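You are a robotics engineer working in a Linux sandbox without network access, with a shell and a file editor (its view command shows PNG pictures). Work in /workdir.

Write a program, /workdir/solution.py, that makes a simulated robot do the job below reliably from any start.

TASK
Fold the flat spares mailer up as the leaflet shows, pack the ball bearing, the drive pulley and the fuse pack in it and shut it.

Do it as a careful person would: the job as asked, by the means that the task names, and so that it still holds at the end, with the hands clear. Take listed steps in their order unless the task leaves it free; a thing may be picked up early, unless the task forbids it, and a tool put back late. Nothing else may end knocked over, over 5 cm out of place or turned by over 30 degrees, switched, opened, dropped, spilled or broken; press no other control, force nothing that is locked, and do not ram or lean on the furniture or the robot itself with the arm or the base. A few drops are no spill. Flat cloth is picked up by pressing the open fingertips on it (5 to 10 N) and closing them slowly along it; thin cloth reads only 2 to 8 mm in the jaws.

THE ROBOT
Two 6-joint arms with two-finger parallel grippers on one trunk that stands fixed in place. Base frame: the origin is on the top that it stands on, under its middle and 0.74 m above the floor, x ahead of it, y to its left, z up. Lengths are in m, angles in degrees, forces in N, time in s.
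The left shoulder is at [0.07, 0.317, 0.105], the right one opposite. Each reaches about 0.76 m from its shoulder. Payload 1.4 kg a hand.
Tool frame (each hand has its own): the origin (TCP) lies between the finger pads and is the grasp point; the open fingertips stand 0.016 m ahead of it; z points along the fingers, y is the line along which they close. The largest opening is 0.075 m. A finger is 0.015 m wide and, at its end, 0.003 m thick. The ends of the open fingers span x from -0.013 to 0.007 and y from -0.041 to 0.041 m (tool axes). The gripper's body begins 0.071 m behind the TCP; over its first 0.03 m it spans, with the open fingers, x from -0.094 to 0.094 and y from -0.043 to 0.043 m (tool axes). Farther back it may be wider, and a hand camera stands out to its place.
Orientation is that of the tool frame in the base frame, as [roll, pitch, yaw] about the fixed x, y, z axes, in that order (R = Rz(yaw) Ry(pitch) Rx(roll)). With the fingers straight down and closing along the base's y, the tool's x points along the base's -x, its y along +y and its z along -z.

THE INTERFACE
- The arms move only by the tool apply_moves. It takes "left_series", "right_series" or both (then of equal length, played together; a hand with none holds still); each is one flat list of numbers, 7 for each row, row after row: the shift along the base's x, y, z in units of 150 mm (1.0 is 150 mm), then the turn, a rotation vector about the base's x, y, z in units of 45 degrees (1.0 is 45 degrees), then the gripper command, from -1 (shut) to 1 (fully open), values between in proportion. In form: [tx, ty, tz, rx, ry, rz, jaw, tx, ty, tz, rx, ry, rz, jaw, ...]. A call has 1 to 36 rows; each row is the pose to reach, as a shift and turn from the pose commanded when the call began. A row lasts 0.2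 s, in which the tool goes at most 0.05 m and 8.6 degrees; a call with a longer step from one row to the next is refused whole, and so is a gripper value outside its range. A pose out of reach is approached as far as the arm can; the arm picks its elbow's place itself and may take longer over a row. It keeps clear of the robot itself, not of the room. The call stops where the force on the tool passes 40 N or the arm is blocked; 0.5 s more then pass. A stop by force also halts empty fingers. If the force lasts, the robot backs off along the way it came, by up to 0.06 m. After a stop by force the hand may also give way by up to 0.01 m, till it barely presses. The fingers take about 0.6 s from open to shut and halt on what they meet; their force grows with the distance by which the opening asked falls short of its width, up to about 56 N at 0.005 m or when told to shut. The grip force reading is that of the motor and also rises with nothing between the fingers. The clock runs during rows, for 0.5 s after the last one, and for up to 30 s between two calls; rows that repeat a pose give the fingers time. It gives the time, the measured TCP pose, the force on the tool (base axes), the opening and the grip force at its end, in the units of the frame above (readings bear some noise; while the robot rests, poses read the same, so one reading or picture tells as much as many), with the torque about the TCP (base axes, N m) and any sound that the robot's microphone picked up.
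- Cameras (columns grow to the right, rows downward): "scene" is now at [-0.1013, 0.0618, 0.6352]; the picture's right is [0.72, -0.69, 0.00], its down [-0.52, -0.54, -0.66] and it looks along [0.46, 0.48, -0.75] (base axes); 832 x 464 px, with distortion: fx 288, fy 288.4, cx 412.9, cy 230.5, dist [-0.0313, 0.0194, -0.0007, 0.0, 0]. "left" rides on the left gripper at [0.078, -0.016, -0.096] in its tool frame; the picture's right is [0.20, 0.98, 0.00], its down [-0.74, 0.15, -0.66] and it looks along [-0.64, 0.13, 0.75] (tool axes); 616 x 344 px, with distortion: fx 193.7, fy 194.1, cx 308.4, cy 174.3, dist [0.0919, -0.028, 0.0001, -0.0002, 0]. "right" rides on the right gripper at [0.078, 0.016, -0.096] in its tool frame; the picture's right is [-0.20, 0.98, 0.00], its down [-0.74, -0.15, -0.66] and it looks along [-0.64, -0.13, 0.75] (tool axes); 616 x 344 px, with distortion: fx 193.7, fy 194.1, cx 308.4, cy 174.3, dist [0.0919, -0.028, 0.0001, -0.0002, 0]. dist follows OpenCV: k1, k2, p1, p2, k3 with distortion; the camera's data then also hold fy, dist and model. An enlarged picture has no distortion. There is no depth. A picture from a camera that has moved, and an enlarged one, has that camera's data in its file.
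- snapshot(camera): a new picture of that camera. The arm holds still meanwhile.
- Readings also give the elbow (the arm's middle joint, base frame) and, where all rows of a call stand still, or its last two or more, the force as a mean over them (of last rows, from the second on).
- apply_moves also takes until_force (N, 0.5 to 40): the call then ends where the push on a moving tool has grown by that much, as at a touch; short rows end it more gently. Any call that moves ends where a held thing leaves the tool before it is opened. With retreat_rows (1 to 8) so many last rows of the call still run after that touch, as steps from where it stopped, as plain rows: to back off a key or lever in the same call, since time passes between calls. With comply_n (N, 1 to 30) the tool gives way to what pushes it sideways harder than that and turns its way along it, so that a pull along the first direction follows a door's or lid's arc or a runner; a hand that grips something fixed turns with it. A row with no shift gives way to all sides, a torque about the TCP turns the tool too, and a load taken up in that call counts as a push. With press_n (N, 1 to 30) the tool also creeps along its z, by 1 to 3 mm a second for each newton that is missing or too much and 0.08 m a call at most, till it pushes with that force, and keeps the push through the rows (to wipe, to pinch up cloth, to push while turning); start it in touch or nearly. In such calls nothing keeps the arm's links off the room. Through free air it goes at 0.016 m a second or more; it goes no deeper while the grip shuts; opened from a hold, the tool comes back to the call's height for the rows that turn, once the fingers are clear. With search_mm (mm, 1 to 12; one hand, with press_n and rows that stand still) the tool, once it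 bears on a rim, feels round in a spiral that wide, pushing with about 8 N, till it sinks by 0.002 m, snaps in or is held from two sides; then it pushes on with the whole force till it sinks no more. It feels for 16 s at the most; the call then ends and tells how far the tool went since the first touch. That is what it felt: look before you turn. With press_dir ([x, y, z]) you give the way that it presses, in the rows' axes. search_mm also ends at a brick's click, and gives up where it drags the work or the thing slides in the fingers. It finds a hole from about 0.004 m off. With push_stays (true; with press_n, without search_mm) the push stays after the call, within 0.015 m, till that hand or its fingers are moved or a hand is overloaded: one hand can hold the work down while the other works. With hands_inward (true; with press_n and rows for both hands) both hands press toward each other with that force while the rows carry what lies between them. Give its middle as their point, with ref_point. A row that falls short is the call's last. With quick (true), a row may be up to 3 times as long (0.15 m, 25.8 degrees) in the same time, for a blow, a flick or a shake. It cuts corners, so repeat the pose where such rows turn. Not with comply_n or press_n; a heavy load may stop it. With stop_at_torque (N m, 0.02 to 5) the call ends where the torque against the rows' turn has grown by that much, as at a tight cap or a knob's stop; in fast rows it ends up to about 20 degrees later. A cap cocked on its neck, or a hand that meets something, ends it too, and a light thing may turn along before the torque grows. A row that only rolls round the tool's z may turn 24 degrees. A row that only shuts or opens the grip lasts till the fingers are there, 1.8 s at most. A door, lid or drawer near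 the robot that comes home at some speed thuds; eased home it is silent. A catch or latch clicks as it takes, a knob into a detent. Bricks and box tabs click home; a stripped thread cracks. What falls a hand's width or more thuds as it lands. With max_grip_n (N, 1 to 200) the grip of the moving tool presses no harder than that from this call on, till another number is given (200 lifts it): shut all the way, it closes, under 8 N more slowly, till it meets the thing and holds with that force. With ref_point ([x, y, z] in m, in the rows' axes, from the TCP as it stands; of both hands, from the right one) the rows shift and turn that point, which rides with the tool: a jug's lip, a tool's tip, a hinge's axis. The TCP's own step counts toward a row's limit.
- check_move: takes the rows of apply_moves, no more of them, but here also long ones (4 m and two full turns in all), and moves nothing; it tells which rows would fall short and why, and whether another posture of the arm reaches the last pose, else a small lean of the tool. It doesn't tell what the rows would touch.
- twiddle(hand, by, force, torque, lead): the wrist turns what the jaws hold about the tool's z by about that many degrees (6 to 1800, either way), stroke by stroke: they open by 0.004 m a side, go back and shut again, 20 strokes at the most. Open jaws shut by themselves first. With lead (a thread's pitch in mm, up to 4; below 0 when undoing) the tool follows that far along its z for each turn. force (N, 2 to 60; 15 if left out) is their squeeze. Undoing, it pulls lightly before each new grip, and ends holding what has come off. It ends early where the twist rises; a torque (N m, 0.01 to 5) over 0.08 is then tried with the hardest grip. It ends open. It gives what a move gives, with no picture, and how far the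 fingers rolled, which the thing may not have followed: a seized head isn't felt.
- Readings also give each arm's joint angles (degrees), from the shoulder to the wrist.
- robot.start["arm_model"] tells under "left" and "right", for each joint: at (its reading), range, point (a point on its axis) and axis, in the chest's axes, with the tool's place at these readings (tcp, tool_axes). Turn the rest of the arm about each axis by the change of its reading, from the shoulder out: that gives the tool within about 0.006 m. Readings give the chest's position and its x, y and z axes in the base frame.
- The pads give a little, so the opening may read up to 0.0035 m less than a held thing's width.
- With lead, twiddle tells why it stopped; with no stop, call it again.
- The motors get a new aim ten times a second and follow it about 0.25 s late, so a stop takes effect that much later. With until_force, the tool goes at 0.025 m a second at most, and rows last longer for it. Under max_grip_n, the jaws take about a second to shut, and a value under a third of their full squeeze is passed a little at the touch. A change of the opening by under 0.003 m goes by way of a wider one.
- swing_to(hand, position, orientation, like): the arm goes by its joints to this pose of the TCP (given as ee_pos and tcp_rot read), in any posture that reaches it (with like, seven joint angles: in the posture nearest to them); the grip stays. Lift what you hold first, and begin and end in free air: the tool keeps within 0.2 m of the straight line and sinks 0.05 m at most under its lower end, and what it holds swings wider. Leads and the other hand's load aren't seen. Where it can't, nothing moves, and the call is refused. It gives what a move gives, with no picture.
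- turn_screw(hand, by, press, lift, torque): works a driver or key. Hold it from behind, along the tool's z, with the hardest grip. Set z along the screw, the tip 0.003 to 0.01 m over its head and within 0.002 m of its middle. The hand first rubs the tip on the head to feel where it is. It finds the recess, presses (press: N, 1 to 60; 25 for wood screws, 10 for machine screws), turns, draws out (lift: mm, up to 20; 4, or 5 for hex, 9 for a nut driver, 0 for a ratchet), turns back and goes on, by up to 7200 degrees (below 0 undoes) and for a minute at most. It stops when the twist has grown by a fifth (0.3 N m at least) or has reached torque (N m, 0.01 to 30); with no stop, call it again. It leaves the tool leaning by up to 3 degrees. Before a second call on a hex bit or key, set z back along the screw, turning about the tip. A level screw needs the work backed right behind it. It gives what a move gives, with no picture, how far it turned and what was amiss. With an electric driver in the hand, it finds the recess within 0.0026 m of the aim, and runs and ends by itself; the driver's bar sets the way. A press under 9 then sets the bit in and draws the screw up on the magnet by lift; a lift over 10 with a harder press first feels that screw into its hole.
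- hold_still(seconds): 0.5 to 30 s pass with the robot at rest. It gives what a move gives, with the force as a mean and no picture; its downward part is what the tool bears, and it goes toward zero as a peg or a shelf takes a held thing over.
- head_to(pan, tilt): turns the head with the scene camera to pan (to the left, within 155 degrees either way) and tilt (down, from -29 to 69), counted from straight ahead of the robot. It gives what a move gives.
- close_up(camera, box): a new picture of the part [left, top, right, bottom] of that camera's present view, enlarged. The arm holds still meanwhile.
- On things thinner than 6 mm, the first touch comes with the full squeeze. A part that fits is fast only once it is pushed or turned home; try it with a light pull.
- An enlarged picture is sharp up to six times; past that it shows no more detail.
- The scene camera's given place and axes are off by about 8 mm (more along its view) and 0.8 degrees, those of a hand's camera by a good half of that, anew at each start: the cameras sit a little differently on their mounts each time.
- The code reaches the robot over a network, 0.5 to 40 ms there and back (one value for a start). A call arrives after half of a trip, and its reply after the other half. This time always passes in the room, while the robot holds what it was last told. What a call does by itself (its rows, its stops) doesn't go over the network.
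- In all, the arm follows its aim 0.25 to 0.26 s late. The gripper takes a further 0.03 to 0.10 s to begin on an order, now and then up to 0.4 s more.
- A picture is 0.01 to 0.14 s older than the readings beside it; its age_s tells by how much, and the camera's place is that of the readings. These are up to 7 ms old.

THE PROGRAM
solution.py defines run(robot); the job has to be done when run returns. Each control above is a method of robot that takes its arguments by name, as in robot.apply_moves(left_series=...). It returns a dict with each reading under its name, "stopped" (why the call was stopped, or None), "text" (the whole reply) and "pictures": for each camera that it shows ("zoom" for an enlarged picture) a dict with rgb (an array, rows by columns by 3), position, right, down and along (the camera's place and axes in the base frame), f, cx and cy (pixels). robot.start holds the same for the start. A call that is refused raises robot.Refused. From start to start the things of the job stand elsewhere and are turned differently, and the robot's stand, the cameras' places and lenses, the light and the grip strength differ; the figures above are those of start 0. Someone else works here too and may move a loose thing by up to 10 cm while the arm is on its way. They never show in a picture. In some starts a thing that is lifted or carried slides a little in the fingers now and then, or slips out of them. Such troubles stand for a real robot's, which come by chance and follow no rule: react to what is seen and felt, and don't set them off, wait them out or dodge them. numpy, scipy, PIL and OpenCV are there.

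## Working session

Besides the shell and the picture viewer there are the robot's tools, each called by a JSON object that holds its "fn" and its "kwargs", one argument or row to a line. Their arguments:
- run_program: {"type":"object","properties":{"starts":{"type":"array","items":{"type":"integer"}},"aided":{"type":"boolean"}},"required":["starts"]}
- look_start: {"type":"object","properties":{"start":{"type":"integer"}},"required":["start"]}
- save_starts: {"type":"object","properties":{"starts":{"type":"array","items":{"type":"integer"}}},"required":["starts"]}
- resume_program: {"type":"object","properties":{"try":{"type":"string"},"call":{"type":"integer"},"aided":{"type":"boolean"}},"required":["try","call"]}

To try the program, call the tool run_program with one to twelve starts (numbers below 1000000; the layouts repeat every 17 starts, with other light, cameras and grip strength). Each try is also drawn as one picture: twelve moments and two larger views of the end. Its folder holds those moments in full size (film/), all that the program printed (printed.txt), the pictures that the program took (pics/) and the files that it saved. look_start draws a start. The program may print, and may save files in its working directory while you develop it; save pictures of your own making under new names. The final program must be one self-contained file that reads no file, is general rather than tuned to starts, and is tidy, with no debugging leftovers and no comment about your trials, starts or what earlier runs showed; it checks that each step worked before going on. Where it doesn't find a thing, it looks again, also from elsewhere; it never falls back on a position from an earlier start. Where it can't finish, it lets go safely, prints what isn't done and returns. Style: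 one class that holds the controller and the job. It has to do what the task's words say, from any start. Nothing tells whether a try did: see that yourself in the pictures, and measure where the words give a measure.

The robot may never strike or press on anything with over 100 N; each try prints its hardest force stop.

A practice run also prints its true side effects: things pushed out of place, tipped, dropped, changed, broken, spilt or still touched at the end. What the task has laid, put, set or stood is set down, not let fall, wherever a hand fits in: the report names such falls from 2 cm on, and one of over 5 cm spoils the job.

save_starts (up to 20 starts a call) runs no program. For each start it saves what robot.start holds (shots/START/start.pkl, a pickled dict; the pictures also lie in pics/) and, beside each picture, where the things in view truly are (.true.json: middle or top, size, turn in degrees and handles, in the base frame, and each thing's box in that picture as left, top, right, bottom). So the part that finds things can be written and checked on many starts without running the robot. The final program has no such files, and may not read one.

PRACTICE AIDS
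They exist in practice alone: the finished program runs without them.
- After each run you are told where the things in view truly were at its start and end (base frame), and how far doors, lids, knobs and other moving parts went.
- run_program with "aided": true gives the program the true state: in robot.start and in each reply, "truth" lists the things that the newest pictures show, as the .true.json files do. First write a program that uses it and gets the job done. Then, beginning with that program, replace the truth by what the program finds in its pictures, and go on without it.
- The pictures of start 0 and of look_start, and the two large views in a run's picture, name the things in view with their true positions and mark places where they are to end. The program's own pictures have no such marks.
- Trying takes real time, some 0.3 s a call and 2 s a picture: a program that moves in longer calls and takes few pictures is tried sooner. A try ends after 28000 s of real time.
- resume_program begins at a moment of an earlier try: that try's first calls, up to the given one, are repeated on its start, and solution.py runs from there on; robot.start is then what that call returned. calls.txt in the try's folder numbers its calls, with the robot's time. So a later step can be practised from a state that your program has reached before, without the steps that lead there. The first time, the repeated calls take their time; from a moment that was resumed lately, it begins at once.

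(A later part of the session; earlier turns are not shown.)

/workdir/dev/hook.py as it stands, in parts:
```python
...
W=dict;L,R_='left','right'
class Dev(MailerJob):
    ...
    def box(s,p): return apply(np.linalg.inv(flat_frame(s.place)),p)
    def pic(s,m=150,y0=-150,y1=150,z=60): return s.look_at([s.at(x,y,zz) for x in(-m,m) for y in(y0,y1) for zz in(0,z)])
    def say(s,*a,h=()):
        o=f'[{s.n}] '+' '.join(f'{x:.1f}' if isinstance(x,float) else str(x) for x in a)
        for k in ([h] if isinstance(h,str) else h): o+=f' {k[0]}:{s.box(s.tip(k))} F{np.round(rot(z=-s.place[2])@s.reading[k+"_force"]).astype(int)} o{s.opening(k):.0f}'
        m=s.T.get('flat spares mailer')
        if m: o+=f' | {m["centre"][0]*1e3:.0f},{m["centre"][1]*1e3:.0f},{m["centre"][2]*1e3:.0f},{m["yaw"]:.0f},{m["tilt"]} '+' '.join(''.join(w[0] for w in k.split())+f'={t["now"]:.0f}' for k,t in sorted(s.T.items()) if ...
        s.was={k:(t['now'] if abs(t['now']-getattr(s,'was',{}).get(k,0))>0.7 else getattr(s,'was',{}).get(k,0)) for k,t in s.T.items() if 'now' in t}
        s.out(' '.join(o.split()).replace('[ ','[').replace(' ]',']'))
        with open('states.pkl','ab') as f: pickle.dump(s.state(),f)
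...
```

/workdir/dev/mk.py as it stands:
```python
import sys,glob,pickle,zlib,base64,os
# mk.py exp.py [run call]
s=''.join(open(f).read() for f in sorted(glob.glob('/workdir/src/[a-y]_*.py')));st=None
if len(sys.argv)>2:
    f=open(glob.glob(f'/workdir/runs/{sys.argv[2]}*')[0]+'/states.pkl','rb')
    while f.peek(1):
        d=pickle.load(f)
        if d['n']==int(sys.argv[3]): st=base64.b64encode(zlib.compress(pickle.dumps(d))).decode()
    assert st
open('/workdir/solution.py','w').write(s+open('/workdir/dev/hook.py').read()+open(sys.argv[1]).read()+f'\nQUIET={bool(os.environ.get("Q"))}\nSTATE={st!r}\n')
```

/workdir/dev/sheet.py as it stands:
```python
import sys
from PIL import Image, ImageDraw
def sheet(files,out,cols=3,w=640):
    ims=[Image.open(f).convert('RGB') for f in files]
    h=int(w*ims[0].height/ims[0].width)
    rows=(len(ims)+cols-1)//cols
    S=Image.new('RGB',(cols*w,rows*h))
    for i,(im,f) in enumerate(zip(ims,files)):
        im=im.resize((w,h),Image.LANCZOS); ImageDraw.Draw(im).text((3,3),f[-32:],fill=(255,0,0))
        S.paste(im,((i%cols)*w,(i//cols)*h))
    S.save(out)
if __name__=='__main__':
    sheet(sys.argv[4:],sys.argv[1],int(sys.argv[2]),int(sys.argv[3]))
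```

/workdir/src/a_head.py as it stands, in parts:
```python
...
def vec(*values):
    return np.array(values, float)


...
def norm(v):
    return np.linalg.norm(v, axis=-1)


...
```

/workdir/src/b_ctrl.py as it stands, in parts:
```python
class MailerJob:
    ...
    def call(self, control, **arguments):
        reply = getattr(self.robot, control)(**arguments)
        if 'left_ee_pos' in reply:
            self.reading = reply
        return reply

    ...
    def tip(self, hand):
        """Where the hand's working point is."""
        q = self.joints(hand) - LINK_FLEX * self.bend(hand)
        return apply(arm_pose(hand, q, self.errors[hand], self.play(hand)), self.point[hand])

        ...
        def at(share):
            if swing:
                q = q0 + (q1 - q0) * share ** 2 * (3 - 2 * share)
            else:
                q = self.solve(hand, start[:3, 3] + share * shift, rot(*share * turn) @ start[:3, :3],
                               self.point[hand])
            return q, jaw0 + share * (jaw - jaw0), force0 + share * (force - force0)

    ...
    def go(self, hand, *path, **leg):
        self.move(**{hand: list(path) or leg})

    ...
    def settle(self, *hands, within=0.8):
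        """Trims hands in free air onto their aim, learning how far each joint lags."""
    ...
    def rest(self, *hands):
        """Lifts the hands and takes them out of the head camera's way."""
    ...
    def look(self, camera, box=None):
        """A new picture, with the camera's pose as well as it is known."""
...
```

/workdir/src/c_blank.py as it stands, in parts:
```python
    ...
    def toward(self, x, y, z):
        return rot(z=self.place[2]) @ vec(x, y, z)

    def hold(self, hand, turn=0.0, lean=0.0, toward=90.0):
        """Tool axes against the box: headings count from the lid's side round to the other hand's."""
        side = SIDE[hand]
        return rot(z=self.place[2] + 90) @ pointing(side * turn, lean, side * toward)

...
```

```bash
cd /workdir && cat > dev/x.py <<'E'
def main(s):
    h='right'
    for lean,y in ((10,-30),(25,-30),(40,-30),(58,-30)):
        s.go(h,to=s.at(146,y,12),axes=s.hold(h,0,lean),swing=True);s.settle(h)
        s.go(h,W(to=s.at(143.5,y,0),speed=20),W(rows=2),W(to=s.at(141,y,0),force=s.toward(-8,0,0),rows=5));s.say(lean,'in',h=h)
        s.look(h,[330,100,430,160]);o=''
        for a in range(0,44,2):
            r=vec(np.cos(np.radians(a)),0,np.sin(np.radians(a)));t=vec(-r[2],0,r[0])
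            s.go(h,to=s.at(*(vec(92.5,y,0.5)+48.5*r)),force=s.toward(*(-8*r+min(2,a/4)*t)),speed=25)
            p=s.box(s.tip(h));o+=f' {a}:{p[0]:.1f},{p[2]:.1f}={s.T["right side"]["now"]}'
            if norm((p-(92.5,0,0.5))[::2])<43: break
        s.go(h,W(force=(0,0,0)),W(to=s.at(150,y,25)));s.say(o)
        if s.T["right side"]["now"]>3: break
E
python3 dev/mk.py dev/x.py 020 88
```

```text
(no output)
```

{"fn": "resume_program", "kwargs": {
  "try": "020_start4",
  "call": 88,
  "aided": true
}}

```text
start 4: the program ran to its end; ended at 179 s after 53 calls; force stops 0; side effects: kit box is still touched; picture: runs/022_start4/film.png
truly, at the start (base frame, m): flat spares mailer middle [0.258, 0.089, 0.002], turned -12.0 degrees; ball bearing middle [0.223, 0.487, 0.009], turned 112.0 degrees; flat spares mailer inside top [0.258, 0.09, 0.003], turned -12.0 degrees; drive pulley middle [0.384, -0.153, 0.009], turned -179.0 degrees; fuse pack middle [0.193, 0.609, 0.009], turned 1.0 degrees; flat spares mailer right lid wing middle [0.398, 0.248, 0.002], turned to 0.0 degrees (shut 90.0, open 0.0); flat spares mailer lid flap middle [0.312, 0.348, 0.002], turned to 0.0 degrees (shut 90.0, open 0.0); flat spares mailer lid middle [0.295, 0.266, 0.002], turned to -0.0 degrees (shut 90.0, open 0.0); flat spares mailer right back ear middle [0.39, 0.156, 0.002], turned to 0.0 degrees (shut 90.0, open 0.0); flat spares mailer back wall middle [0.277, 0.18, 0.002], turned to -0.0 degrees (shut 90.0, open 0.0); flat spares mailer left lid wing middle [0.193, 0.29, 0.002], turned to 0.0 degrees (shut 90.0, open 0.0); flat spares mailer right side middle [0.371, 0.065, 0.002], turned to 0.0 degrees (shut 90.0, open 0.0); flat spares mailer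 left back ear middle [0.164, 0.203, 0.002], turned to 0.0 degrees (shut 90.0, open 0.0); flat spares mailer right front ear middle [0.352, -0.028, 0.002], turned to -0.0 degrees (shut 90.0, open 0.0); flat spares mailer inner wall middle [0.228, -0.056, 0.002], turned to 0.0 degrees (shut 90.0, open 0.0); flat spares mailer left side middle [0.145, 0.112, 0.002], turned to 0.0 degrees (shut 90.0, open 0.0)
truly, at the end (base frame, m): flat spares mailer middle [0.262, 0.042, 0.002], turned -88.0 degrees; ball bearing middle [0.223, 0.487, 0.009], turned 112.0 degrees; flat spares mailer inside top [0.264, 0.042, 0.003], turned -88.0 degrees; drive pulley middle [0.39, -0.168, 0.009], turned -171.0 degrees; fuse pack middle [0.193, 0.609, 0.009], turned 1.0 degrees; flat spares mailer right side middle [0.267, -0.073, 0.002], turned to 0.5 degrees (shut 90.0, open 0.0); flat spares mailer left side middle [0.257, 0.158, 0.002], turned to 0.1 degrees (shut 90.0, open 0.0); flat spares mailer back wall middle [0.355, 0.046, 0.002], turned to 0.1 degrees (shut 90.0, open 0.0); flat spares mailer left back ear middle [0.35, 0.161, 0.002], turned to 0.2 degrees (shut 90.0, open 0.0); flat spares mailer right front ear middle [0.172, -0.077, 0.002], turned to 0.2 degrees (shut 90.0, open 0.0); flat spares mailer front wall middle [0.169, 0.038, 0.002], turned to 0.0 degrees (shut 90.0, open 0.0); flat spares mailer right back ear middle [0.359, -0.069, 0.002], turned to 0.2 degrees (shut 90.0, open 0.0); flat spares mailer left front ear middle [0.162, 0.154, 0.002], turned to 0.2 degrees (shut 90.0, open 0.0); flat spares mailer wall top middle [0.141, 0.037, 0.002], turned to -0.1 degrees (shut 90.0, open 0.0); flat spares mailer lid middle [0.443, 0.05, 0.002], turned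 to -0.1 degrees (shut 90.0, open 0.0); flat spares mailer left lid wing middle [0.442, 0.155, 0.002], turned to 0.3 degrees (shut 90.0, open 0.0)
truly, parts that move: flat spares mailer right lid wing turns from 90 (shut) to 0 (open) degrees: 0 at the start, 0 to 0.2 on the way, 0.2 at the end; flat spares mailer lid flap turns from 90 (shut) to 0 (open) degrees: 0 at the start, 0 to 0.1 on the way, 0.1 at the end; flat spares mailer lid turns from 90 (shut) to 0 (open) degrees: -0 at the start, -0.1 to -0 on the way, -0.1 at the end; flat spares mailer right back ear turns from 90 (shut) to 0 (open) degrees: 0 at the start, 0 to 0.3 on the way, 0.2 at the end; flat spares mailer back wall turns from 90 (shut) to 0 (open) degrees: -0 at the start, -0 to 0.1 on the way, 0.1 at the end; flat spares mailer left lid wing turns from 90 (shut) to 0 (open) degrees: 0 at the start, 0 to 0.4 on the way, 0.3 at the end; flat spares mailer right side turns from 90 (shut) to 0 (open) degrees: 0 at the start, 0 to 10.6 on the way, 0.5 at the end; flat spares mailer left back ear turns from 90 (shut) to 0 (open) degrees: 0 at the start, 0 to 0.2 on the way, 0.2 at the end
[93] 10 in r:[141. -30. -0.4] F[15 -6 0] o75 | 264,40,2,-87,0
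[103] 0:140.5,-0.4=0.1 2:140.6,-0.2=0.2 4:140.7,0.8=1.2 6:140.5,1.3=1.9 8:140.3,3.5=4.4 10:140.0,4.4=5.3 12:139.9,6.3=7.2 14:96.0,22.2=0.5 | 263,41,2,-87,0
[108] 25 in r:[139.9 -27.8 -0.3] F[14 -5 0] o75 | 263,41,2,-87,0
[114] 0:139.8,-0.2=0.0 2:139.7,1.2=1.2 4:139.7,2.1=1.2 6:110.3,18.0=0.1 | 263,42,2,-87,0
[119] 40 in r:[138.4 -26. 1.2] F[10 -2 2] o75 | 263,42,2,-87,0
[130] 0:138.5,1.2=0.0 2:138.6,3.2=2.0 4:138.3,4.6=3.4 6:138.1,5.3=4.4 8:138.1,7.0=6.2 10:137.9,7.6=6.9 12:137.6,8.3=7.5 14:137.1,10.9=10.6 16:122.4,23.4=0.0 | 262,42,2,-88,0
[134] 58 in r:[137.7 -25.4 2.1] F[7 0 2] o75 | 262,42,2,-88,0
[141] 0:137.8,2.0=0.0 2:137.4,3.7=2.0 4:137.8,5.0=3.4 6:137.4,7.3=6.0 8:129.3,18.1=0.5 | 262,42,2,-88,0
[141] end t= 179.3 | 262,42,2,-88,0
```

```bash
cd /workdir && python3 dev/sheet.py view/a.png 2 616 runs/022_start4/v*.png
```

```text
(no output)
```

View /workdir/view/a.png

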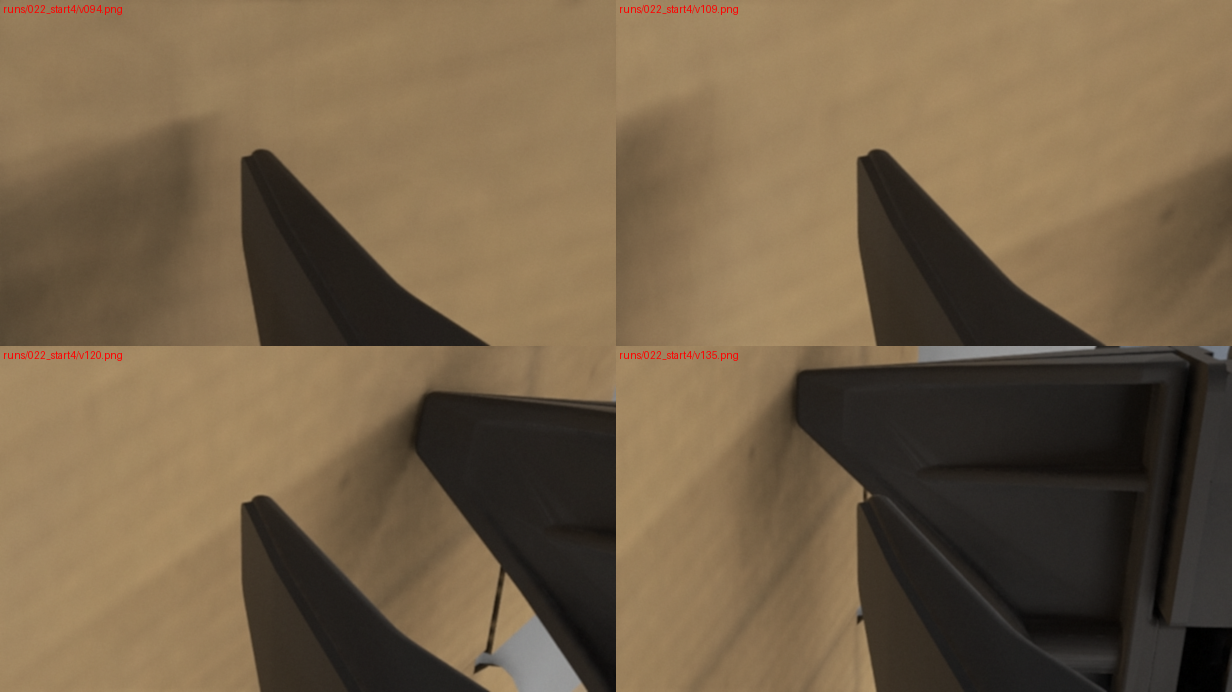

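```bash
cd /workdir
cat > dev/x.py <<'E'
def main(s):
    h='right';s.go(L,force=(0,0,-27))
    for lean,y,F in ((6,-20,15),(15,-20,15),(40,-20,15),(66,-20,15)):
        s.go(h,to=s.at(146,y,12),axes=s.hold(h,0,lean),swing=True);s.settle(h)
        s.go(h,W(to=s.at(143,y,0),speed=20),W(rows=2),W(to=s.at(140,y,0),force=s.toward(-F,0,-2),rows=5));s.say(lean,'in',h=h)
        o=''
        for a in (0,6,12,18,24,30,36,44):
            r=vec(np.cos(np.radians(a)),0,np.sin(np.radians(a)));t=vec(-r[2],0,r[0])
            s.go(h,to=s.at(*(vec(91.5,y,0.5)+48.5*r)),force=s.toward(*(-F*r+min(5,a*.3)*t)),speed=25)
            p=s.box(s.tip(h));o+=f' {a}:{p[0]:.1f},{p[2]:.1f}={s.T["right side"]["now"]}({s.reading["right_force"][2]:.0f})'
            if norm((p-(91.5,0,0.5))[::2])<40 or p[0]<100: break
        s.go(h,W(force=(0,0,0)),W(to=s.at(150,y,25)));s.say(o)
        if s.T["right side"]["now"]>3: break
E
python3 dev/mk.py dev/x.py 020 88
```

```text
(no output)
```

{"fn": "resume_program", "kwargs": {
  "try": "020_start4",
  "call": 88,
  "aided": true
}}

```text
start 4: the program ran to its end; ended at 135 s after 6 calls; force stops 0; side effects: kit box is still touched; kit box right side is still touched; picture: runs/023_start4/film.png
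truly, at the start (base frame, m): flat spares mailer middle [0.258, 0.089, 0.002], turned -12.0 degrees; ball bearing middle [0.223, 0.487, 0.009], turned 112.0 degrees; flat spares mailer inside top [0.258, 0.09, 0.003], turned -12.0 degrees; drive pulley middle [0.384, -0.153, 0.009], turned -179.0 degrees; fuse pack middle [0.193, 0.609, 0.009], turned 1.0 degrees; flat spares mailer right lid wing middle [0.398, 0.248, 0.002], turned to 0.0 degrees (shut 90.0, open 0.0); flat spares mailer lid flap middle [0.312, 0.348, 0.002], turned to 0.0 degrees (shut 90.0, open 0.0); flat spares mailer lid middle [0.295, 0.266, 0.002], turned to -0.0 degrees (shut 90.0, open 0.0); flat spares mailer right back ear middle [0.39, 0.156, 0.002], turned to 0.0 degrees (shut 90.0, open 0.0); flat spares mailer back wall middle [0.277, 0.18, 0.002], turned to -0.0 degrees (shut 90.0, open 0.0); flat spares mailer left lid wing middle [0.193, 0.29, 0.002], turned to 0.0 degrees (shut 90.0, open 0.0); flat spares mailer right side middle [0.371, 0.065, 0.002], turned to 0.0 degrees (shut 90.0, open 0.0); flat spares mailer left back ear middle [0.164, 0.203, 0.002], turned to 0.0 degrees (shut 90.0, open 0.0); flat spares mailer right front ear middle [0.352, -0.028, 0.002], turned to -0.0 degrees (shut 90.0, open 0.0); flat spares mailer inner wall middle [0.228, -0.056, 0.002], turned to 0.0 degrees (shut 90.0, open 0.0); flat spares mailer left side middle [0.145, 0.112, 0.002], turned to 0.0 degrees (shut 90.0, open 0.0)
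truly, at the end (base frame, m): flat spares mailer middle [0.264, 0.04, 0.002], turned -87.0 degrees; ball bearing middle [0.223, 0.487, 0.009], turned 112.0 degrees; flat spares mailer inside top [0.265, 0.04, 0.003], turned -87.0 degrees; drive pulley middle [0.39, -0.168, 0.009], turned -171.0 degrees; fuse pack middle [0.193, 0.609, 0.009], turned 1.0 degrees; flat spares mailer right side middle [0.27, -0.075, 0.002], turned to 0.0 degrees (shut 90.0, open 0.0); flat spares mailer left side middle [0.257, 0.156, 0.002], turned to 0.1 degrees (shut 90.0, open 0.0); flat spares mailer right front ear middle [0.175, -0.081, 0.002], turned to 0.2 degrees (shut 90.0, open 0.0); flat spares mailer back wall middle [0.357, 0.046, 0.002], turned to 0.1 degrees (shut 90.0, open 0.0); flat spares mailer left back ear middle [0.35, 0.161, 0.002], turned to 0.2 degrees (shut 90.0, open 0.0); flat spares mailer right back ear middle [0.363, -0.07, 0.002], turned to 0.3 degrees (shut 90.0, open 0.0); flat spares mailer front wall middle [0.171, 0.035, 0.002], turned to 0.1 degrees (shut 90.0, open 0.0); flat spares mailer left front ear middle [0.162, 0.15, 0.002], turned to 0.2 degrees (shut 90.0, open 0.0); flat spares mailer wall top middle [0.143, 0.033, 0.002], turned to -0.1 degrees (shut 90.0, open 0.0); flat spares mailer lid middle [0.445, 0.051, 0.002], turned to -0.0 degrees (shut 90.0, open 0.0); flat spares mailer inner wall middle [0.116, 0.032, 0.002], turned to 0.1 degrees (shut 90.0, open 0.0)
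truly, parts that move: flat spares mailer right lid wing turns from 90 (shut) to 0 (open) degrees: 0 at the start, 0 to 0 on the way, 0 at the end; flat spares mailer lid flap turns from 90 (shut) to 0 (open) degrees: 0 at the start, 0 to 0 on the way, 0 at the end; flat spares mailer lid turns from 90 (shut) to 0 (open) degrees: -0 at the start, -0 to -0 on the way, -0 at the end; flat spares mailer right back ear turns from 90 (shut) to 0 (open) degrees: 0 at the start, 0 to 0.3 on the way, 0.3 at the end; flat spares mailer back wall turns from 90 (shut) to 0 (open) degrees: -0 at the start, -0 to 0.1 on the way, 0.1 at the end; flat spares mailer left lid wing turns from 90 (shut) to 0 (open) degrees: 0 at the start, 0 to 0.4 on the way, 0.4 at the end; flat spares mailer right side turns from 90 (shut) to 0 (open) degrees: 0 at the start, 0 to 0 on the way, 0 at the end; flat spares mailer left back ear turns from 90 (shut) to 0 (open) degrees: 0 at the start, 0 to 0.2 on the way, 0.2 at the end
  >>94 right hand out of reach, approached as far as the arm can: row 12 (row 12: the arm would meet the other arm; short by 0.008 m and 2.0 degrees)
[94] FAILED a hand fell short of its path l:[-44. 23.4 -3.7] F[0 0 30] o0 r:[135.2 -20.9 -0.5] F[17 -6 2] o75 | 264,40,2,-87,0
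FAILED 94 a hand fell short of its path
[94] end t= 134.8 | 264,40,2,-87,0
```

```bash
cd /workdir && sed -i "s/h='right';s.go(L,force=(0,0,-27))/h='right';s.go(L,W(force=(0,0,0)),W(to=s.at(-40,30,15)),W(to=s.at(-80,0,15),axes=s.hold(L,10,22),swing=True),W(to=s.at(-80,0,3),speed=25),W(force=s.toward(5,0,-24)))/" dev/x.py; python3 dev/mk.py dev/x.py 020 88
```

```text
(no output)
```

{"fn": "resume_program", "kwargs": {
  "try": "020_start4",
  "call": 88,
  "aided": true
}}

```text
start 4: the program ran to its end; ended at 148 s after 15 calls; force stops 0; side effects: kit box is still touched; picture: runs/024_start4/film.png
truly, at the start (base frame, m): flat spares mailer middle [0.258, 0.089, 0.002], turned -12.0 degrees; ball bearing middle [0.223, 0.487, 0.009], turned 112.0 degrees; flat spares mailer inside top [0.258, 0.09, 0.003], turned -12.0 degrees; drive pulley middle [0.384, -0.153, 0.009], turned -179.0 degrees; fuse pack middle [0.193, 0.609, 0.009], turned 1.0 degrees; flat spares mailer right lid wing middle [0.398, 0.248, 0.002], turned to 0.0 degrees (shut 90.0, open 0.0); flat spares mailer lid flap middle [0.312, 0.348, 0.002], turned to 0.0 degrees (shut 90.0, open 0.0); flat spares mailer lid middle [0.295, 0.266, 0.002], turned to -0.0 degrees (shut 90.0, open 0.0); flat spares mailer right back ear middle [0.39, 0.156, 0.002], turned to 0.0 degrees (shut 90.0, open 0.0); flat spares mailer back wall middle [0.277, 0.18, 0.002], turned to -0.0 degrees (shut 90.0, open 0.0); flat spares mailer left lid wing middle [0.193, 0.29, 0.002], turned to 0.0 degrees (shut 90.0, open 0.0); flat spares mailer right side middle [0.371, 0.065, 0.002], turned to 0.0 degrees (shut 90.0, open 0.0); flat spares mailer left back ear middle [0.164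, 0.203, 0.002], turned to 0.0 degrees (shut 90.0, open 0.0); flat spares mailer right front ear middle [0.352, -0.028, 0.002], turned to -0.0 degrees (shut 90.0, open 0.0); flat spares mailer inner wall middle [0.228, -0.056, 0.002], turned to 0.0 degrees (shut 90.0, open 0.0); flat spares mailer left side middle [0.145, 0.112, 0.002], turned to 0.0 degrees (shut 90.0, open 0.0)
truly, at the end (base frame, m): flat spares mailer middle [0.262, 0.042, 0.002], turned -87.0 degrees; flat spares mailer inside top [0.264, 0.042, 0.003], turned -87.0 degrees; drive pulley middle [0.39, -0.168, 0.009], turned -171.0 degrees; fuse pack middle [0.193, 0.609, 0.009], turned 1.0 degrees; flat spares mailer left side middle [0.257, 0.158, 0.002], turned to 0.2 degrees (shut 90.0, open 0.0); flat spares mailer right side middle [0.268, -0.073, 0.005], turned to 7.5 degrees (shut 90.0, open 0.0); flat spares mailer right front ear middle [0.173, -0.078, 0.005], turned to 0.2 degrees (shut 90.0, open 0.0); flat spares mailer left back ear middle [0.35, 0.162, 0.002], turned to 0.2 degrees (shut 90.0, open 0.0); flat spares mailer left front ear middle [0.162, 0.153, 0.002], turned to 0.2 degrees (shut 90.0, open 0.0); flat spares mailer right back ear middle [0.36, -0.069, 0.005], turned to 0.2 degrees (shut 90.0, open 0.0); flat spares mailer front wall middle [0.169, 0.038, 0.002], turned to 0.1 degrees (shut 90.0, open 0.0); flat spares mailer back wall middle [0.356, 0.046, 0.002], turned to 0.1 degrees (shut 90.0, open 0.0); flat spares mailer wall top middle [0.142, 0.036, 0.002], turned to -0.1 degrees (shut 90.0, open 0.0); flat spares mailer inner wall middle [0.115, 0.035, 0.002], turned to 0.1 degrees (shut 90.0, open 0.0); flat spares mailer left lid wing middle [0.442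, 0.155, 0.002], turned to 0.4 degrees (shut 90.0, open 0.0); flat spares mailer lid middle [0.443, 0.05, 0.002], turned to -0.0 degrees (shut 90.0, open 0.0)
truly, parts that move: flat spares mailer right lid wing turns from 90 (shut) to 0 (open) degrees: 0 at the start, 0 to 0 on the way, 0 at the end; flat spares mailer lid flap turns from 90 (shut) to 0 (open) degrees: 0 at the start, 0 to 0 on the way, 0 at the end; flat spares mailer lid turns from 90 (shut) to 0 (open) degrees: -0 at the start, -0 to -0 on the way, -0 at the end; flat spares mailer right back ear turns from 90 (shut) to 0 (open) degrees: 0 at the start, 0 to 0.3 on the way, 0.2 at the end; flat spares mailer back wall turns from 90 (shut) to 0 (open) degrees: -0 at the start, -0 to 0.1 on the way, 0.1 at the end; flat spares mailer left lid wing turns from 90 (shut) to 0 (open) degrees: 0 at the start, 0 to 0.4 on the way, 0.4 at the end; flat spares mailer right side turns from 90 (shut) to 0 (open) degrees: 0 at the start, -0.1 to 27.6 on the way, 7.5 at the end; flat spares mailer left back ear turns from 90 (shut) to 0 (open) degrees: 0 at the start, 0 to 0.2 on the way, 0.2 at the end
[94] 6 in r:[142.5 -23.3 0.4] F[21 -5 1] o75 | 264,40,2,-87,0
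[103] 0:142.5,0.2=-0.1(-1) 6:141.9,3.3=3.2(-4) 12:141.4,5.1=5.4(-6) 18:140.5,10.6=11.4(-6) 24:139.5,13.8=15.1(-4) 30:136.8,20.1=23.4(-2) 36:135.2,23.2=27.6(0) 44:47.0,39.5=7.5(0) | 262,42,2,-87,0 rs=8
[103] end t= 147.8 | 262,42,2,-87,0
```

```bash
cd /workdir && cat > dev/x.py <<'E'
def main(s):
    h='right';y=0;s.go(L,force=(0,0,-20))
    s.go(h,to=s.at(150,y,12),axes=s.hold(h,0,62),swing=True);s.settle(h)
    s.go(h,W(to=s.at(146,y,0.5),speed=20),W(to=s.at(126,y,0.5),speed=20));s.say('in',h=h)
    s.go(h,to=s.at(120,y,10));s.say(h=h)
    def arc(a,F=3):
        r=vec(np.cos(np.radians(a)),0,np.sin(np.radians(a)));t=vec(-r[2],0,r[0])
        return W(to=s.at(*(vec(91.5,y,1.6)+36*r-2*t)),force=s.toward(*(F*t)),speed=40)
    a0=20
    for a1 in (30,45,60,90,110,125):
        s.go(h,*[arc(a) for a in range(a0,a1+1,5)]);s.say(a1,h=h)
        a0=max(0,a1-45);s.go(h,*[arc(a,0) for a in range(a1,a0-1,-5)]);s.say('back',h=h)
        if a1 in(90,): s.look(h);s.pic()
    s.call('hold_still',seconds=10);s.say(s.T['right side']['now']);s.pic()
E
python3 dev/mk.py dev/x.py 024 103
```

```text
(no output)
```

{"fn": "resume_program", "kwargs": {
  "try": "024_start4",
  "call": 103,
  "aided": true
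}}

```text
start 4: the program ran to its end; ended at 200 s after 21 calls; force stops 0; side effects: kit box is still touched; kit box right side is still touched; picture: runs/025_start4/film.png
truly, at the start (base frame, m): flat spares mailer middle [0.258, 0.089, 0.002], turned -12.0 degrees; ball bearing middle [0.223, 0.487, 0.009], turned 112.0 degrees; flat spares mailer inside top [0.258, 0.09, 0.003], turned -12.0 degrees; drive pulley middle [0.384, -0.153, 0.009], turned -179.0 degrees; fuse pack middle [0.193, 0.609, 0.009], turned 1.0 degrees; flat spares mailer right lid wing middle [0.398, 0.248, 0.002], turned to 0.0 degrees (shut 90.0, open 0.0); flat spares mailer lid flap middle [0.312, 0.348, 0.002], turned to 0.0 degrees (shut 90.0, open 0.0); flat spares mailer lid middle [0.295, 0.266, 0.002], turned to -0.0 degrees (shut 90.0, open 0.0); flat spares mailer right back ear middle [0.39, 0.156, 0.002], turned to 0.0 degrees (shut 90.0, open 0.0); flat spares mailer back wall middle [0.277, 0.18, 0.002], turned to -0.0 degrees (shut 90.0, open 0.0); flat spares mailer left lid wing middle [0.193, 0.29, 0.002], turned to 0.0 degrees (shut 90.0, open 0.0); flat spares mailer right side middle [0.371, 0.065, 0.002], turned to 0.0 degrees (shut 90.0, open 0.0); flat spares mailer left back ear middle [0.164, 0.203, 0.002], turned to 0.0 degrees (shut 90.0, open 0.0); flat spares mailer right front ear middle [0.352, -0.028, 0.002], turned to -0.0 degrees (shut 90.0, open 0.0); flat spares mailer inner wall middle [0.228, -0.056, 0.002], turned to 0.0 degrees (shut 90.0, open 0.0); flat spares mailer left side middle [0.145, 0.112, 0.002], turned to 0.0 degrees (shut 90.0, open 0.0)
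truly, at the end (base frame, m): flat spares mailer middle [0.262, 0.043, 0.015], turned -88.0 degrees; ball bearing middle [0.223, 0.487, 0.009], turned 112.0 degrees; flat spares mailer inside top [0.263, 0.043, 0.017], turned -88.0 degrees; drive pulley middle [0.392, -0.168, 0.009], turned -171.0 degrees; fuse pack middle [0.193, 0.609, 0.009], turned 1.0 degrees; flat spares mailer left side middle [0.257, 0.158, 0.001], turned to 8.9 degrees (shut 90.0, open 0.0); flat spares mailer right side middle [0.266, -0.069, 0.039], turned to 14.3 degrees (shut 90.0, open 0.0); flat spares mailer right back ear middle [0.359, -0.065, 0.039], turned to 0.2 degrees (shut 90.0, open 0.0); flat spares mailer left back ear middle [0.349, 0.161, 0.002], turned to 0.4 degrees (shut 90.0, open 0.0); flat spares mailer left front ear middle [0.162, 0.153, 0.002], turned to 0.2 degrees (shut 90.0, open 0.0); flat spares mailer right front ear middle [0.172, -0.073, 0.039], turned to 0.2 degrees (shut 90.0, open 0.0); flat spares mailer front wall middle [0.168, 0.039, 0.016], turned to 1.6 degrees (shut 90.0, open 0.0); flat spares mailer back wall middle [0.355, 0.047, 0.016], turned to 2.1 degrees (shut 90.0, open 0.0); flat spares mailer wall top middle [0.141, 0.038, 0.017], turned to -0.1 degrees (shut 90.0, open 0.0); flat spares mailer inner wall middle [0.114, 0.037, 0.018], turned to 0.1 degrees (shut 90.0, open 0.0); flat spares mailer right lid wing middle [0.45, -0.052, 0.037], turned to 0.2 degrees (shut 90.0, open 0.0)
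truly, parts that move: flat spares mailer right lid wing turns from 90 (shut) to 0 (open) degrees: 0 at the start, 0 to 0.2 on the way, 0.2 at the end; flat spares mailer lid flap turns from 90 (shut) to 0 (open) degrees: 0 at the start, 0 to 0 on the way, 0 at the end; flat spares mailer lid turns from 90 (shut) to 0 (open) degrees: -0 at the start, -0 to -0 on the way, -0 at the end; flat spares mailer right back ear turns from 90 (shut) to 0 (open) degrees: 0 at the start, 0 to 0.3 on the way, 0.2 at the end; flat spares mailer back wall turns from 90 (shut) to 0 (open) degrees: -0 at the start, -0 to 2.9 on the way, 2.1 at the end; flat spares mailer left lid wing turns from 90 (shut) to 0 (open) degrees: 0 at the start, 0 to 1.7 on the way, 1.7 at the end; flat spares mailer right side turns from 90 (shut) to 0 (open) degrees: 0 at the start, -0.1 to 27.6 on the way, 14.3 at the end; flat spares mailer left back ear turns from 90 (shut) to 0 (open) degrees: 0 at the start, 0 to 0.4 on the way, 0.4 at the end
[107] in r:[127.3 3.5 2.] F[3 5 -2] o75 | 262,42,2,-87,0 rs=10
[108] r:[124.4 2.8 3.4] F[4 2 -3] o75 | 262,42,2,-87,0 rs=13
[109] 30 r:[122.3 1.7 18.2] F[1 0 -6] o75 | 262,42,8,-87,4 bw=1 ls=4 rs=14
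[110] back r:[126.9 1.8 2.2] F[0 0 4] o75 | 262,42,2,-87,0 bw=0 ls=2 rs=11
[111] 45 r:[116.8 -1.3 26.6] F[3 0 -5] o75 | 262,43,11,-87,6 bw=2 fw=1 llw=1 ls=6 rs=16
[112] back r:[127.3 1.8 1.5] F[0 0 3] o75 | 262,42,2,-87,0 bw=0 ls=2 rs=10
[113] 60 r:[110.3 -3.4 31.2] F[4 0 -4] o75 | 262,43,14,-87,8 bw=2 ls=8 rs=16
[114] back r:[126.9 1.8 9.] F[-1 1 2] o75 | 262,42,3,-87,1 bw=0 ls=2 rs=14
[115] 90 r:[94.2 -3.4 32.4] F[5 -1 -5] o75 | 262,43,17,-87,10 bw=3 llw=2 ls=10 rs=15
[116] back r:[119.4 2.8 25.] F[-1 -1 1] o75 | 262,43,11,-87,6 bw=1 ls=6 rs=14
[119] 110 r:[82.9 -0.5 30.1] F[4 -1 1] o75 | 262,44,19,-87,11 bw=3 fw=2 ls=11 rs=15
[120] back r:[108.2 2. 29.] F[-2 1 1] o75 | 262,43,14,-87,8 bw=2 ls=8 rs=14
[121] 125 r:[75.5 -0.9 25.3] F[4 2 2] o75 | 262,44,18,-88,10 bw=3 ls=10 rs=16
[122] back r:[101.6 -0.3 29.1] F[-3 1 -6] o75 | 262,43,15,-88,9 ls=9 rs=14
[123] 14.3 | 262,43,15,-88,9
[124] end t= 199.8 | 262,43,15,-88,9
```

```bash
cd /workdir && sed -i "s/s.go(L,force=(0,0,-20))/s.go(L,W(force=(0,0,0)),W(to=s.at(-80,0,15)),W(to=s.at(-35,0,15),axes=s.hold(L,10,25),swing=True),W(to=s.at(-35,0,3),speed=25),W(force=(0,0,-22)))/" dev/x.py; python3 dev/mk.py dev/x.py 024 103
```

```text
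(no output)
```

{"fn": "resume_program", "kwargs": {
  "try": "024_start4",
  "call": 103,
  "aided": true
}}

```text
start 4: the program ran to its end; ended at 203 s after 21 calls; force stops 0; side effects: kit box is still touched; kit box right side is still touched; picture: runs/026_start4/film.png
truly, at the start (base frame, m): flat spares mailer middle [0.258, 0.089, 0.002], turned -12.0 degrees; ball bearing middle [0.223, 0.487, 0.009], turned 112.0 degrees; flat spares mailer inside top [0.258, 0.09, 0.003], turned -12.0 degrees; drive pulley middle [0.384, -0.153, 0.009], turned -179.0 degrees; fuse pack middle [0.193, 0.609, 0.009], turned 1.0 degrees; flat spares mailer right lid wing middle [0.398, 0.248, 0.002], turned to 0.0 degrees (shut 90.0, open 0.0); flat spares mailer lid flap middle [0.312, 0.348, 0.002], turned to 0.0 degrees (shut 90.0, open 0.0); flat spares mailer lid middle [0.295, 0.266, 0.002], turned to -0.0 degrees (shut 90.0, open 0.0); flat spares mailer right back ear middle [0.39, 0.156, 0.002], turned to 0.0 degrees (shut 90.0, open 0.0); flat spares mailer back wall middle [0.277, 0.18, 0.002], turned to -0.0 degrees (shut 90.0, open 0.0); flat spares mailer left lid wing middle [0.193, 0.29, 0.002], turned to 0.0 degrees (shut 90.0, open 0.0); flat spares mailer right side middle [0.371, 0.065, 0.002], turned to 0.0 degrees (shut 90.0, open 0.0); flat spares mailer left back ear middle [0.164, 0.203, 0.002], turned to 0.0 degrees (shut 90.0, open 0.0); flat spares mailer right front ear middle [0.352, -0.028, 0.002], turned to -0.0 degrees (shut 90.0, open 0.0); flat spares mailer inner wall middle [0.228, -0.056, 0.002], turned to 0.0 degrees (shut 90.0, open 0.0); flat spares mailer left side middle [0.145, 0.112, 0.002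], turned to 0.0 degrees (shut 90.0, open 0.0)
truly, at the end (base frame, m): flat spares mailer middle [0.262, 0.042, 0.002], turned -87.0 degrees; ball bearing middle [0.223, 0.487, 0.009], turned 112.0 degrees; flat spares mailer inside top [0.264, 0.042, 0.003], turned -87.0 degrees; drive pulley middle [0.391, -0.168, 0.009], turned -171.0 degrees; fuse pack middle [0.193, 0.609, 0.009], turned 1.0 degrees; flat spares mailer right side middle [0.267, -0.056, 0.025], turned to 74.9 degrees (shut 90.0, open 0.0); flat spares mailer left side middle [0.257, 0.158, 0.002], turned to 0.2 degrees (shut 90.0, open 0.0); flat spares mailer front wall middle [0.169, 0.038, 0.002], turned to 0.0 degrees (shut 90.0, open 0.0); flat spares mailer right back ear middle [0.359, -0.051, 0.025], turned to 0.2 degrees (shut 90.0, open 0.0); flat spares mailer back wall middle [0.355, 0.046, 0.002], turned to 0.1 degrees (shut 90.0, open 0.0); flat spares mailer right front ear middle [0.172, -0.06, 0.025], turned to 0.2 degrees (shut 90.0, open 0.0); flat spares mailer left front ear middle [0.162, 0.153, 0.002], turned to 0.2 degrees (shut 90.0, open 0.0); flat spares mailer left back ear middle [0.349, 0.162, 0.002], turned to 0.2 degrees (shut 90.0, open 0.0); flat spares mailer wall top middle [0.142, 0.037, 0.002], turned to -0.1 degrees (shut 90.0, open 0.0); flat spares mailer inner wall middle [0.115, 0.035, 0.002], turned to 0.1 degrees (shut 90.0, open 0.0); flat spares mailer lid middle [0.443, 0.05, 0.002], turned to -0.1 degrees (shut 90.0, open 0.0)
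truly, parts that move: flat spares mailer right lid wing turns from 90 (shut) to 0 (open) degrees: 0 at the start, 0 to 0.2 on the way, 0.2 at the end; flat spares mailer lid flap turns from 90 (shut) to 0 (open) degrees: 0 at the start, 0 to 0 on the way, 0 at the end; flat spares mailer lid turns from 90 (shut) to 0 (open) degrees: -0 at the start, -0.1 to -0 on the way, -0.1 at the end; flat spares mailer right back ear turns from 90 (shut) to 0 (open) degrees: 0 at the start, 0 to 0.2 on the way, 0.2 at the end; flat spares mailer back wall turns from 90 (shut) to 0 (open) degrees: -0 at the start, -0 to 0.1 on the way, 0.1 at the end; flat spares mailer left lid wing turns from 90 (shut) to 0 (open) degrees: 0 at the start, 0 to 0.4 on the way, 0.4 at the end; flat spares mailer right side turns from 90 (shut) to 0 (open) degrees: 0 at the start, 0 to 120.9 on the way, 74.9 at the end; flat spares mailer left back ear turns from 90 (shut) to 0 (open) degrees: 0 at the start, 0 to 0.2 on the way, 0.2 at the end
[107] in r:[127.6 1.6 1.9] F[4 4 -1] o75 | 262,42,2,-87,0 rs=10
[108] r:[124.2 1.2 3.8] F[1 2 -6] o75 | 262,42,2,-87,0 rs=15
[109] 30 r:[122.8 0.4 14.5] F[0 0 -9] o75 | 262,42,2,-87,0 rs=27
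[110] back r:[127.8 1.1 1.6] F[-1 0 3] o75 | 262,42,2,-87,0 rs=11
[111] 45 r:[123.3 0.3 17.9] F[5 0 -8] o75 | 262,42,2,-87,0 rs=30
[112] back r:[127.8 0.8 2.] F[-2 0 3] o75 | 262,42,2,-87,0 rs=13
[113] 60 r:[118.7 -0.7 21.8] F[7 0 -6] o75 | 262,42,2,-87,0 rs=40
[114] back r:[127.5 0.3 9.6] F[-2 -1 3] o75 | 262,42,2,-87,0 rs=19
[115] 90 r:[97.3 -0.7 31.8] F[6 -1 -3] o75 | 262,42,2,-87,0 rs=80
[116] back r:[119.1 2.2 26.1] F[-2 0 2] o75 | 262,42,2,-87,0 rs=44
[119] 110 r:[81.6 -2.2 35.4] F[6 -1 4] o75 | 262,42,2,-87,0 rs=107
[120] back r:[108. 2.2 32.5] F[-1 0 2] o75 | 262,42,2,-87,0 rs=64
[121] 125 r:[72.4 -0.3 34.1] F[5 2 5] o75 | 262,42,2,-87,0 rs=121
[122] back r:[101. -0.2 35.] F[-2 -1 -4] o75 | 262,42,2,-87,0 rs=75
[123] 74.9 | 262,42,2,-87,0
[124] end t= 202.7 | 262,42,2,-87,0
```

```bash
cd /workdir && cat > dev/x.py <<'E'
def main(s):
    h='right';y=0
    def arc(a,F=3,R=36):
        r=vec(np.cos(np.radians(a)),0,np.sin(np.radians(a)));t=vec(-r[2],0,r[0])
        return W(to=s.at(*(vec(91.5,y,1.6)+R*r-2*t)),force=s.toward(*(F*t)),speed=60)
    s.go(h,*[arc(a,0) for a in range(70,19,-10)]);s.say('back',h=h);s.call('hold_still',seconds=5);s.say(s.T['right side']['now'])
    for a1,T in ((125,0),(125,15),(145,0),(165,0),(185,0)):
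        s.go(h,*[arc(a) for a in range(25,a1+1,10)]);s.say(a1,h=h)
        if T:
            for i in range(3): s.call('hold_still',seconds=T/3);s.say(s.T['right side']['now'],s.reading['right_mean force'])
        if a1==165: s.pic()
        s.go(h,*[arc(a,0) for a in range(a1,24,-10)]);s.say('back',s.T['right side']['now'])
    s.call('hold_still',seconds=10);s.say(s.T['right side']['now']);s.pic()
E
python3 dev/mk.py dev/x.py 026 122
```

```text
(no output)
```

{"fn": "resume_program", "kwargs": {
  "try": "026_start4",
  "call": 122,
  "aided": true
}}

```text
start 4: the program ran to its end; ended at 260 s after 18 calls; force stops 0; side effects: kit box is still touched; picture: runs/027_start4/film.png
truly, at the start (base frame, m): flat spares mailer middle [0.258, 0.089, 0.002], turned -12.0 degrees; ball bearing middle [0.223, 0.487, 0.009], turned 112.0 degrees; flat spares mailer inside top [0.258, 0.09, 0.003], turned -12.0 degrees; drive pulley middle [0.384, -0.153, 0.009], turned -179.0 degrees; fuse pack middle [0.193, 0.609, 0.009], turned 1.0 degrees; flat spares mailer right lid wing middle [0.398, 0.248, 0.002], turned to 0.0 degrees (shut 90.0, open 0.0); flat spares mailer lid flap middle [0.312, 0.348, 0.002], turned to 0.0 degrees (shut 90.0, open 0.0); flat spares mailer lid middle [0.295, 0.266, 0.002], turned to -0.0 degrees (shut 90.0, open 0.0); flat spares mailer right back ear middle [0.39, 0.156, 0.002], turned to 0.0 degrees (shut 90.0, open 0.0); flat spares mailer back wall middle [0.277, 0.18, 0.002], turned to -0.0 degrees (shut 90.0, open 0.0); flat spares mailer left lid wing middle [0.193, 0.29, 0.002], turned to 0.0 degrees (shut 90.0, open 0.0); flat spares mailer right side middle [0.371, 0.065, 0.002], turned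 to 0.0 degrees (shut 90.0, open 0.0); flat spares mailer left back ear middle [0.164, 0.203, 0.002], turned to 0.0 degrees (shut 90.0, open 0.0); flat spares mailer right front ear middle [0.352, -0.028, 0.002], turned to -0.0 degrees (shut 90.0, open 0.0); flat spares mailer inner wall middle [0.228, -0.056, 0.002], turned to 0.0 degrees (shut 90.0, open 0.0); flat spares mailer left side middle [0.145, 0.112, 0.002], turned to 0.0 degrees (shut 90.0, open 0.0)
truly, at the end (base frame, m): flat spares mailer middle [0.262, 0.042, 0.002], turned -87.0 degrees; ball bearing middle [0.223, 0.487, 0.009], turned 112.0 degrees; flat spares mailer inside top [0.264, 0.043, 0.003], turned -87.0 degrees; drive pulley middle [0.391, -0.168, 0.009], turned -171.0 degrees; fuse pack middle [0.193, 0.609, 0.009], turned 1.0 degrees; flat spares mailer right side middle [0.266, -0.051, 0.026], turned to 84.6 degrees (shut 90.0, open 0.0); flat spares mailer left side middle [0.256, 0.158, 0.002], turned to 0.2 degrees (shut 90.0, open 0.0); flat spares mailer right back ear middle [0.358, -0.057, 0.024], turned to -21.0 degrees (shut 90.0, open 0.0); flat spares mailer front wall middle [0.169, 0.038, 0.002], turned to 0.0 degrees (shut 90.0, open 0.0); flat spares mailer right front ear middle [0.174, -0.066, 0.024], turned to -21.0 degrees (shut 90.0, open 0.0); flat spares mailer back wall middle [0.355, 0.047, 0.002], turned to 0.1 degrees (shut 90.0, open 0.0); flat spares mailer left front ear middle [0.162, 0.153, 0.002], turned to 0.2 degrees (shut 90.0, open 0.0); flat spares mailer left back ear middle [0.349, 0.162, 0.002], turned to 0.2 degrees (shut 90.0, open 0.0); flat spares mailer wall top middle [0.141, 0.037, 0.002], turned to -0.1 degrees (shut 90.0, open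 0.0); flat spares mailer inner wall middle [0.114, 0.035, 0.002], turned to 0.1 degrees (shut 90.0, open 0.0); flat spares mailer right lid wing middle [0.451, -0.054, 0.002], turned to 0.2 degrees (shut 90.0, open 0.0)
truly, parts that move: flat spares mailer right lid wing turns from 90 (shut) to 0 (open) degrees: 0 at the start, 0 to 0.2 on the way, 0.2 at the end; flat spares mailer lid flap turns from 90 (shut) to 0 (open) degrees: 0 at the start, 0 to 0 on the way, 0 at the end; flat spares mailer lid turns from 90 (shut) to 0 (open) degrees: -0 at the start, -0.1 to -0 on the way, -0.1 at the end; flat spares mailer right back ear turns from 90 (shut) to 0 (open) degrees: 0 at the start, -31.4 to 0.2 on the way, -21 at the end; flat spares mailer back wall turns from 90 (shut) to 0 (open) degrees: -0 at the start, -0 to 0.1 on the way, 0.1 at the end; flat spares mailer left lid wing turns from 90 (shut) to 0 (open) degrees: 0 at the start, 0 to 0.4 on the way, 0.4 at the end; flat spares mailer right side turns from 90 (shut) to 0 (open) degrees: 0 at the start, 0 to 148.7 on the way, 84.6 at the end; flat spares mailer left back ear turns from 90 (shut) to 0 (open) degrees: 0 at the start, 0 to 0.2 on the way, 0.2 at the end
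[123] back r:[125.7 1. 13.5] F[-1 0 2] o75 | 262,42,2,-87,0 rs=62
[124] 61.9 | 262,42,2,-87,0
[125] 125 r:[72.2 -4. 34.6] F[5 0 6] o75 | 262,42,2,-87,0 rs=121
[126] back 65.2 | 262,42,2,-87,0 rs=65
[127] 125 r:[71.4 -3.8 36.] F[3 1 5] o75 | 262,42,2,-87,0 rs=121
[128] 122.6 [0.29, -3.89, 5.35] | 262,42,2,-87,0 rs=123
[129] 123.2 [0.02, -3.45, 5.1] | 262,42,2,-87,0
[130] 123.8 [-0.09, -3.3, 4.92] | 262,42,2,-87,0 rs=124
[131] back 73.1 | 262,42,2,-87,0 rs=73
[132] 145 r:[63.2 -3.4 29.] F[7 -1 10] o75 | 262,42,2,-87,0 rbe=-3 rfe=-3 rs=136
[133] back 76.3 | 262,42,2,-87,0 rbe=-1 rfe=-1 rs=76
[134] 165 r:[60.8 -3.6 24.9] F[12 -2 15] o75 | 262,42,1,-87,0 rbe=-15 rfe=-15 rs=143
[136] back 80.4 | 262,42,2,-87,0 rbe=-8 rfe=-8 rs=80
[137] 185 r:[58.4 -3.2 21.6] F[15 0 19] o74 | 262,42,1,-87,0 rbe=-31 rfe=-32 rs=149
[138] back 84.6 | 262,42,2,-87,0 rbe=-21 rfe=-21 rs=85
[139] 84.6 | 262,42,2,-87,0
[140] end t= 259.6 | 262,42,2,-87,0
```

```bash
cd /workdir
cat > dev/x.py <<'E'
def main(s):
    h='right';y=0
    def arc(a,F=3,R=36):
        r=vec(np.cos(np.radians(a)),0,np.sin(np.radians(a)));t=vec(-r[2],0,r[0])
        return W(to=s.at(*(vec(91.5,y,1.6)+R*r-2*t)),force=s.toward(*(F*t)),speed=60)
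    for a1,T in ((135,15),(135,30),(135,90)):
        s.go(h,*[arc(a) for a in range(25,a1+1,10)]);s.say(a1,h=h)
        for i in range(3): s.call('hold_still',seconds=T/3)
        s.say(s.T['right side']['now'],s.reading['right_mean force'])
        s.go(h,*[arc(a,0) for a in range(a1,24,-10)]);s.say('back',s.T['right side']['now'])
    s.call('hold_still',seconds=30);s.say(s.T['right side']['now']);s.rest();s.pic();s.say()
E
python3 dev/mk.py dev/x.py 027 133
```

```text
(no output)
```

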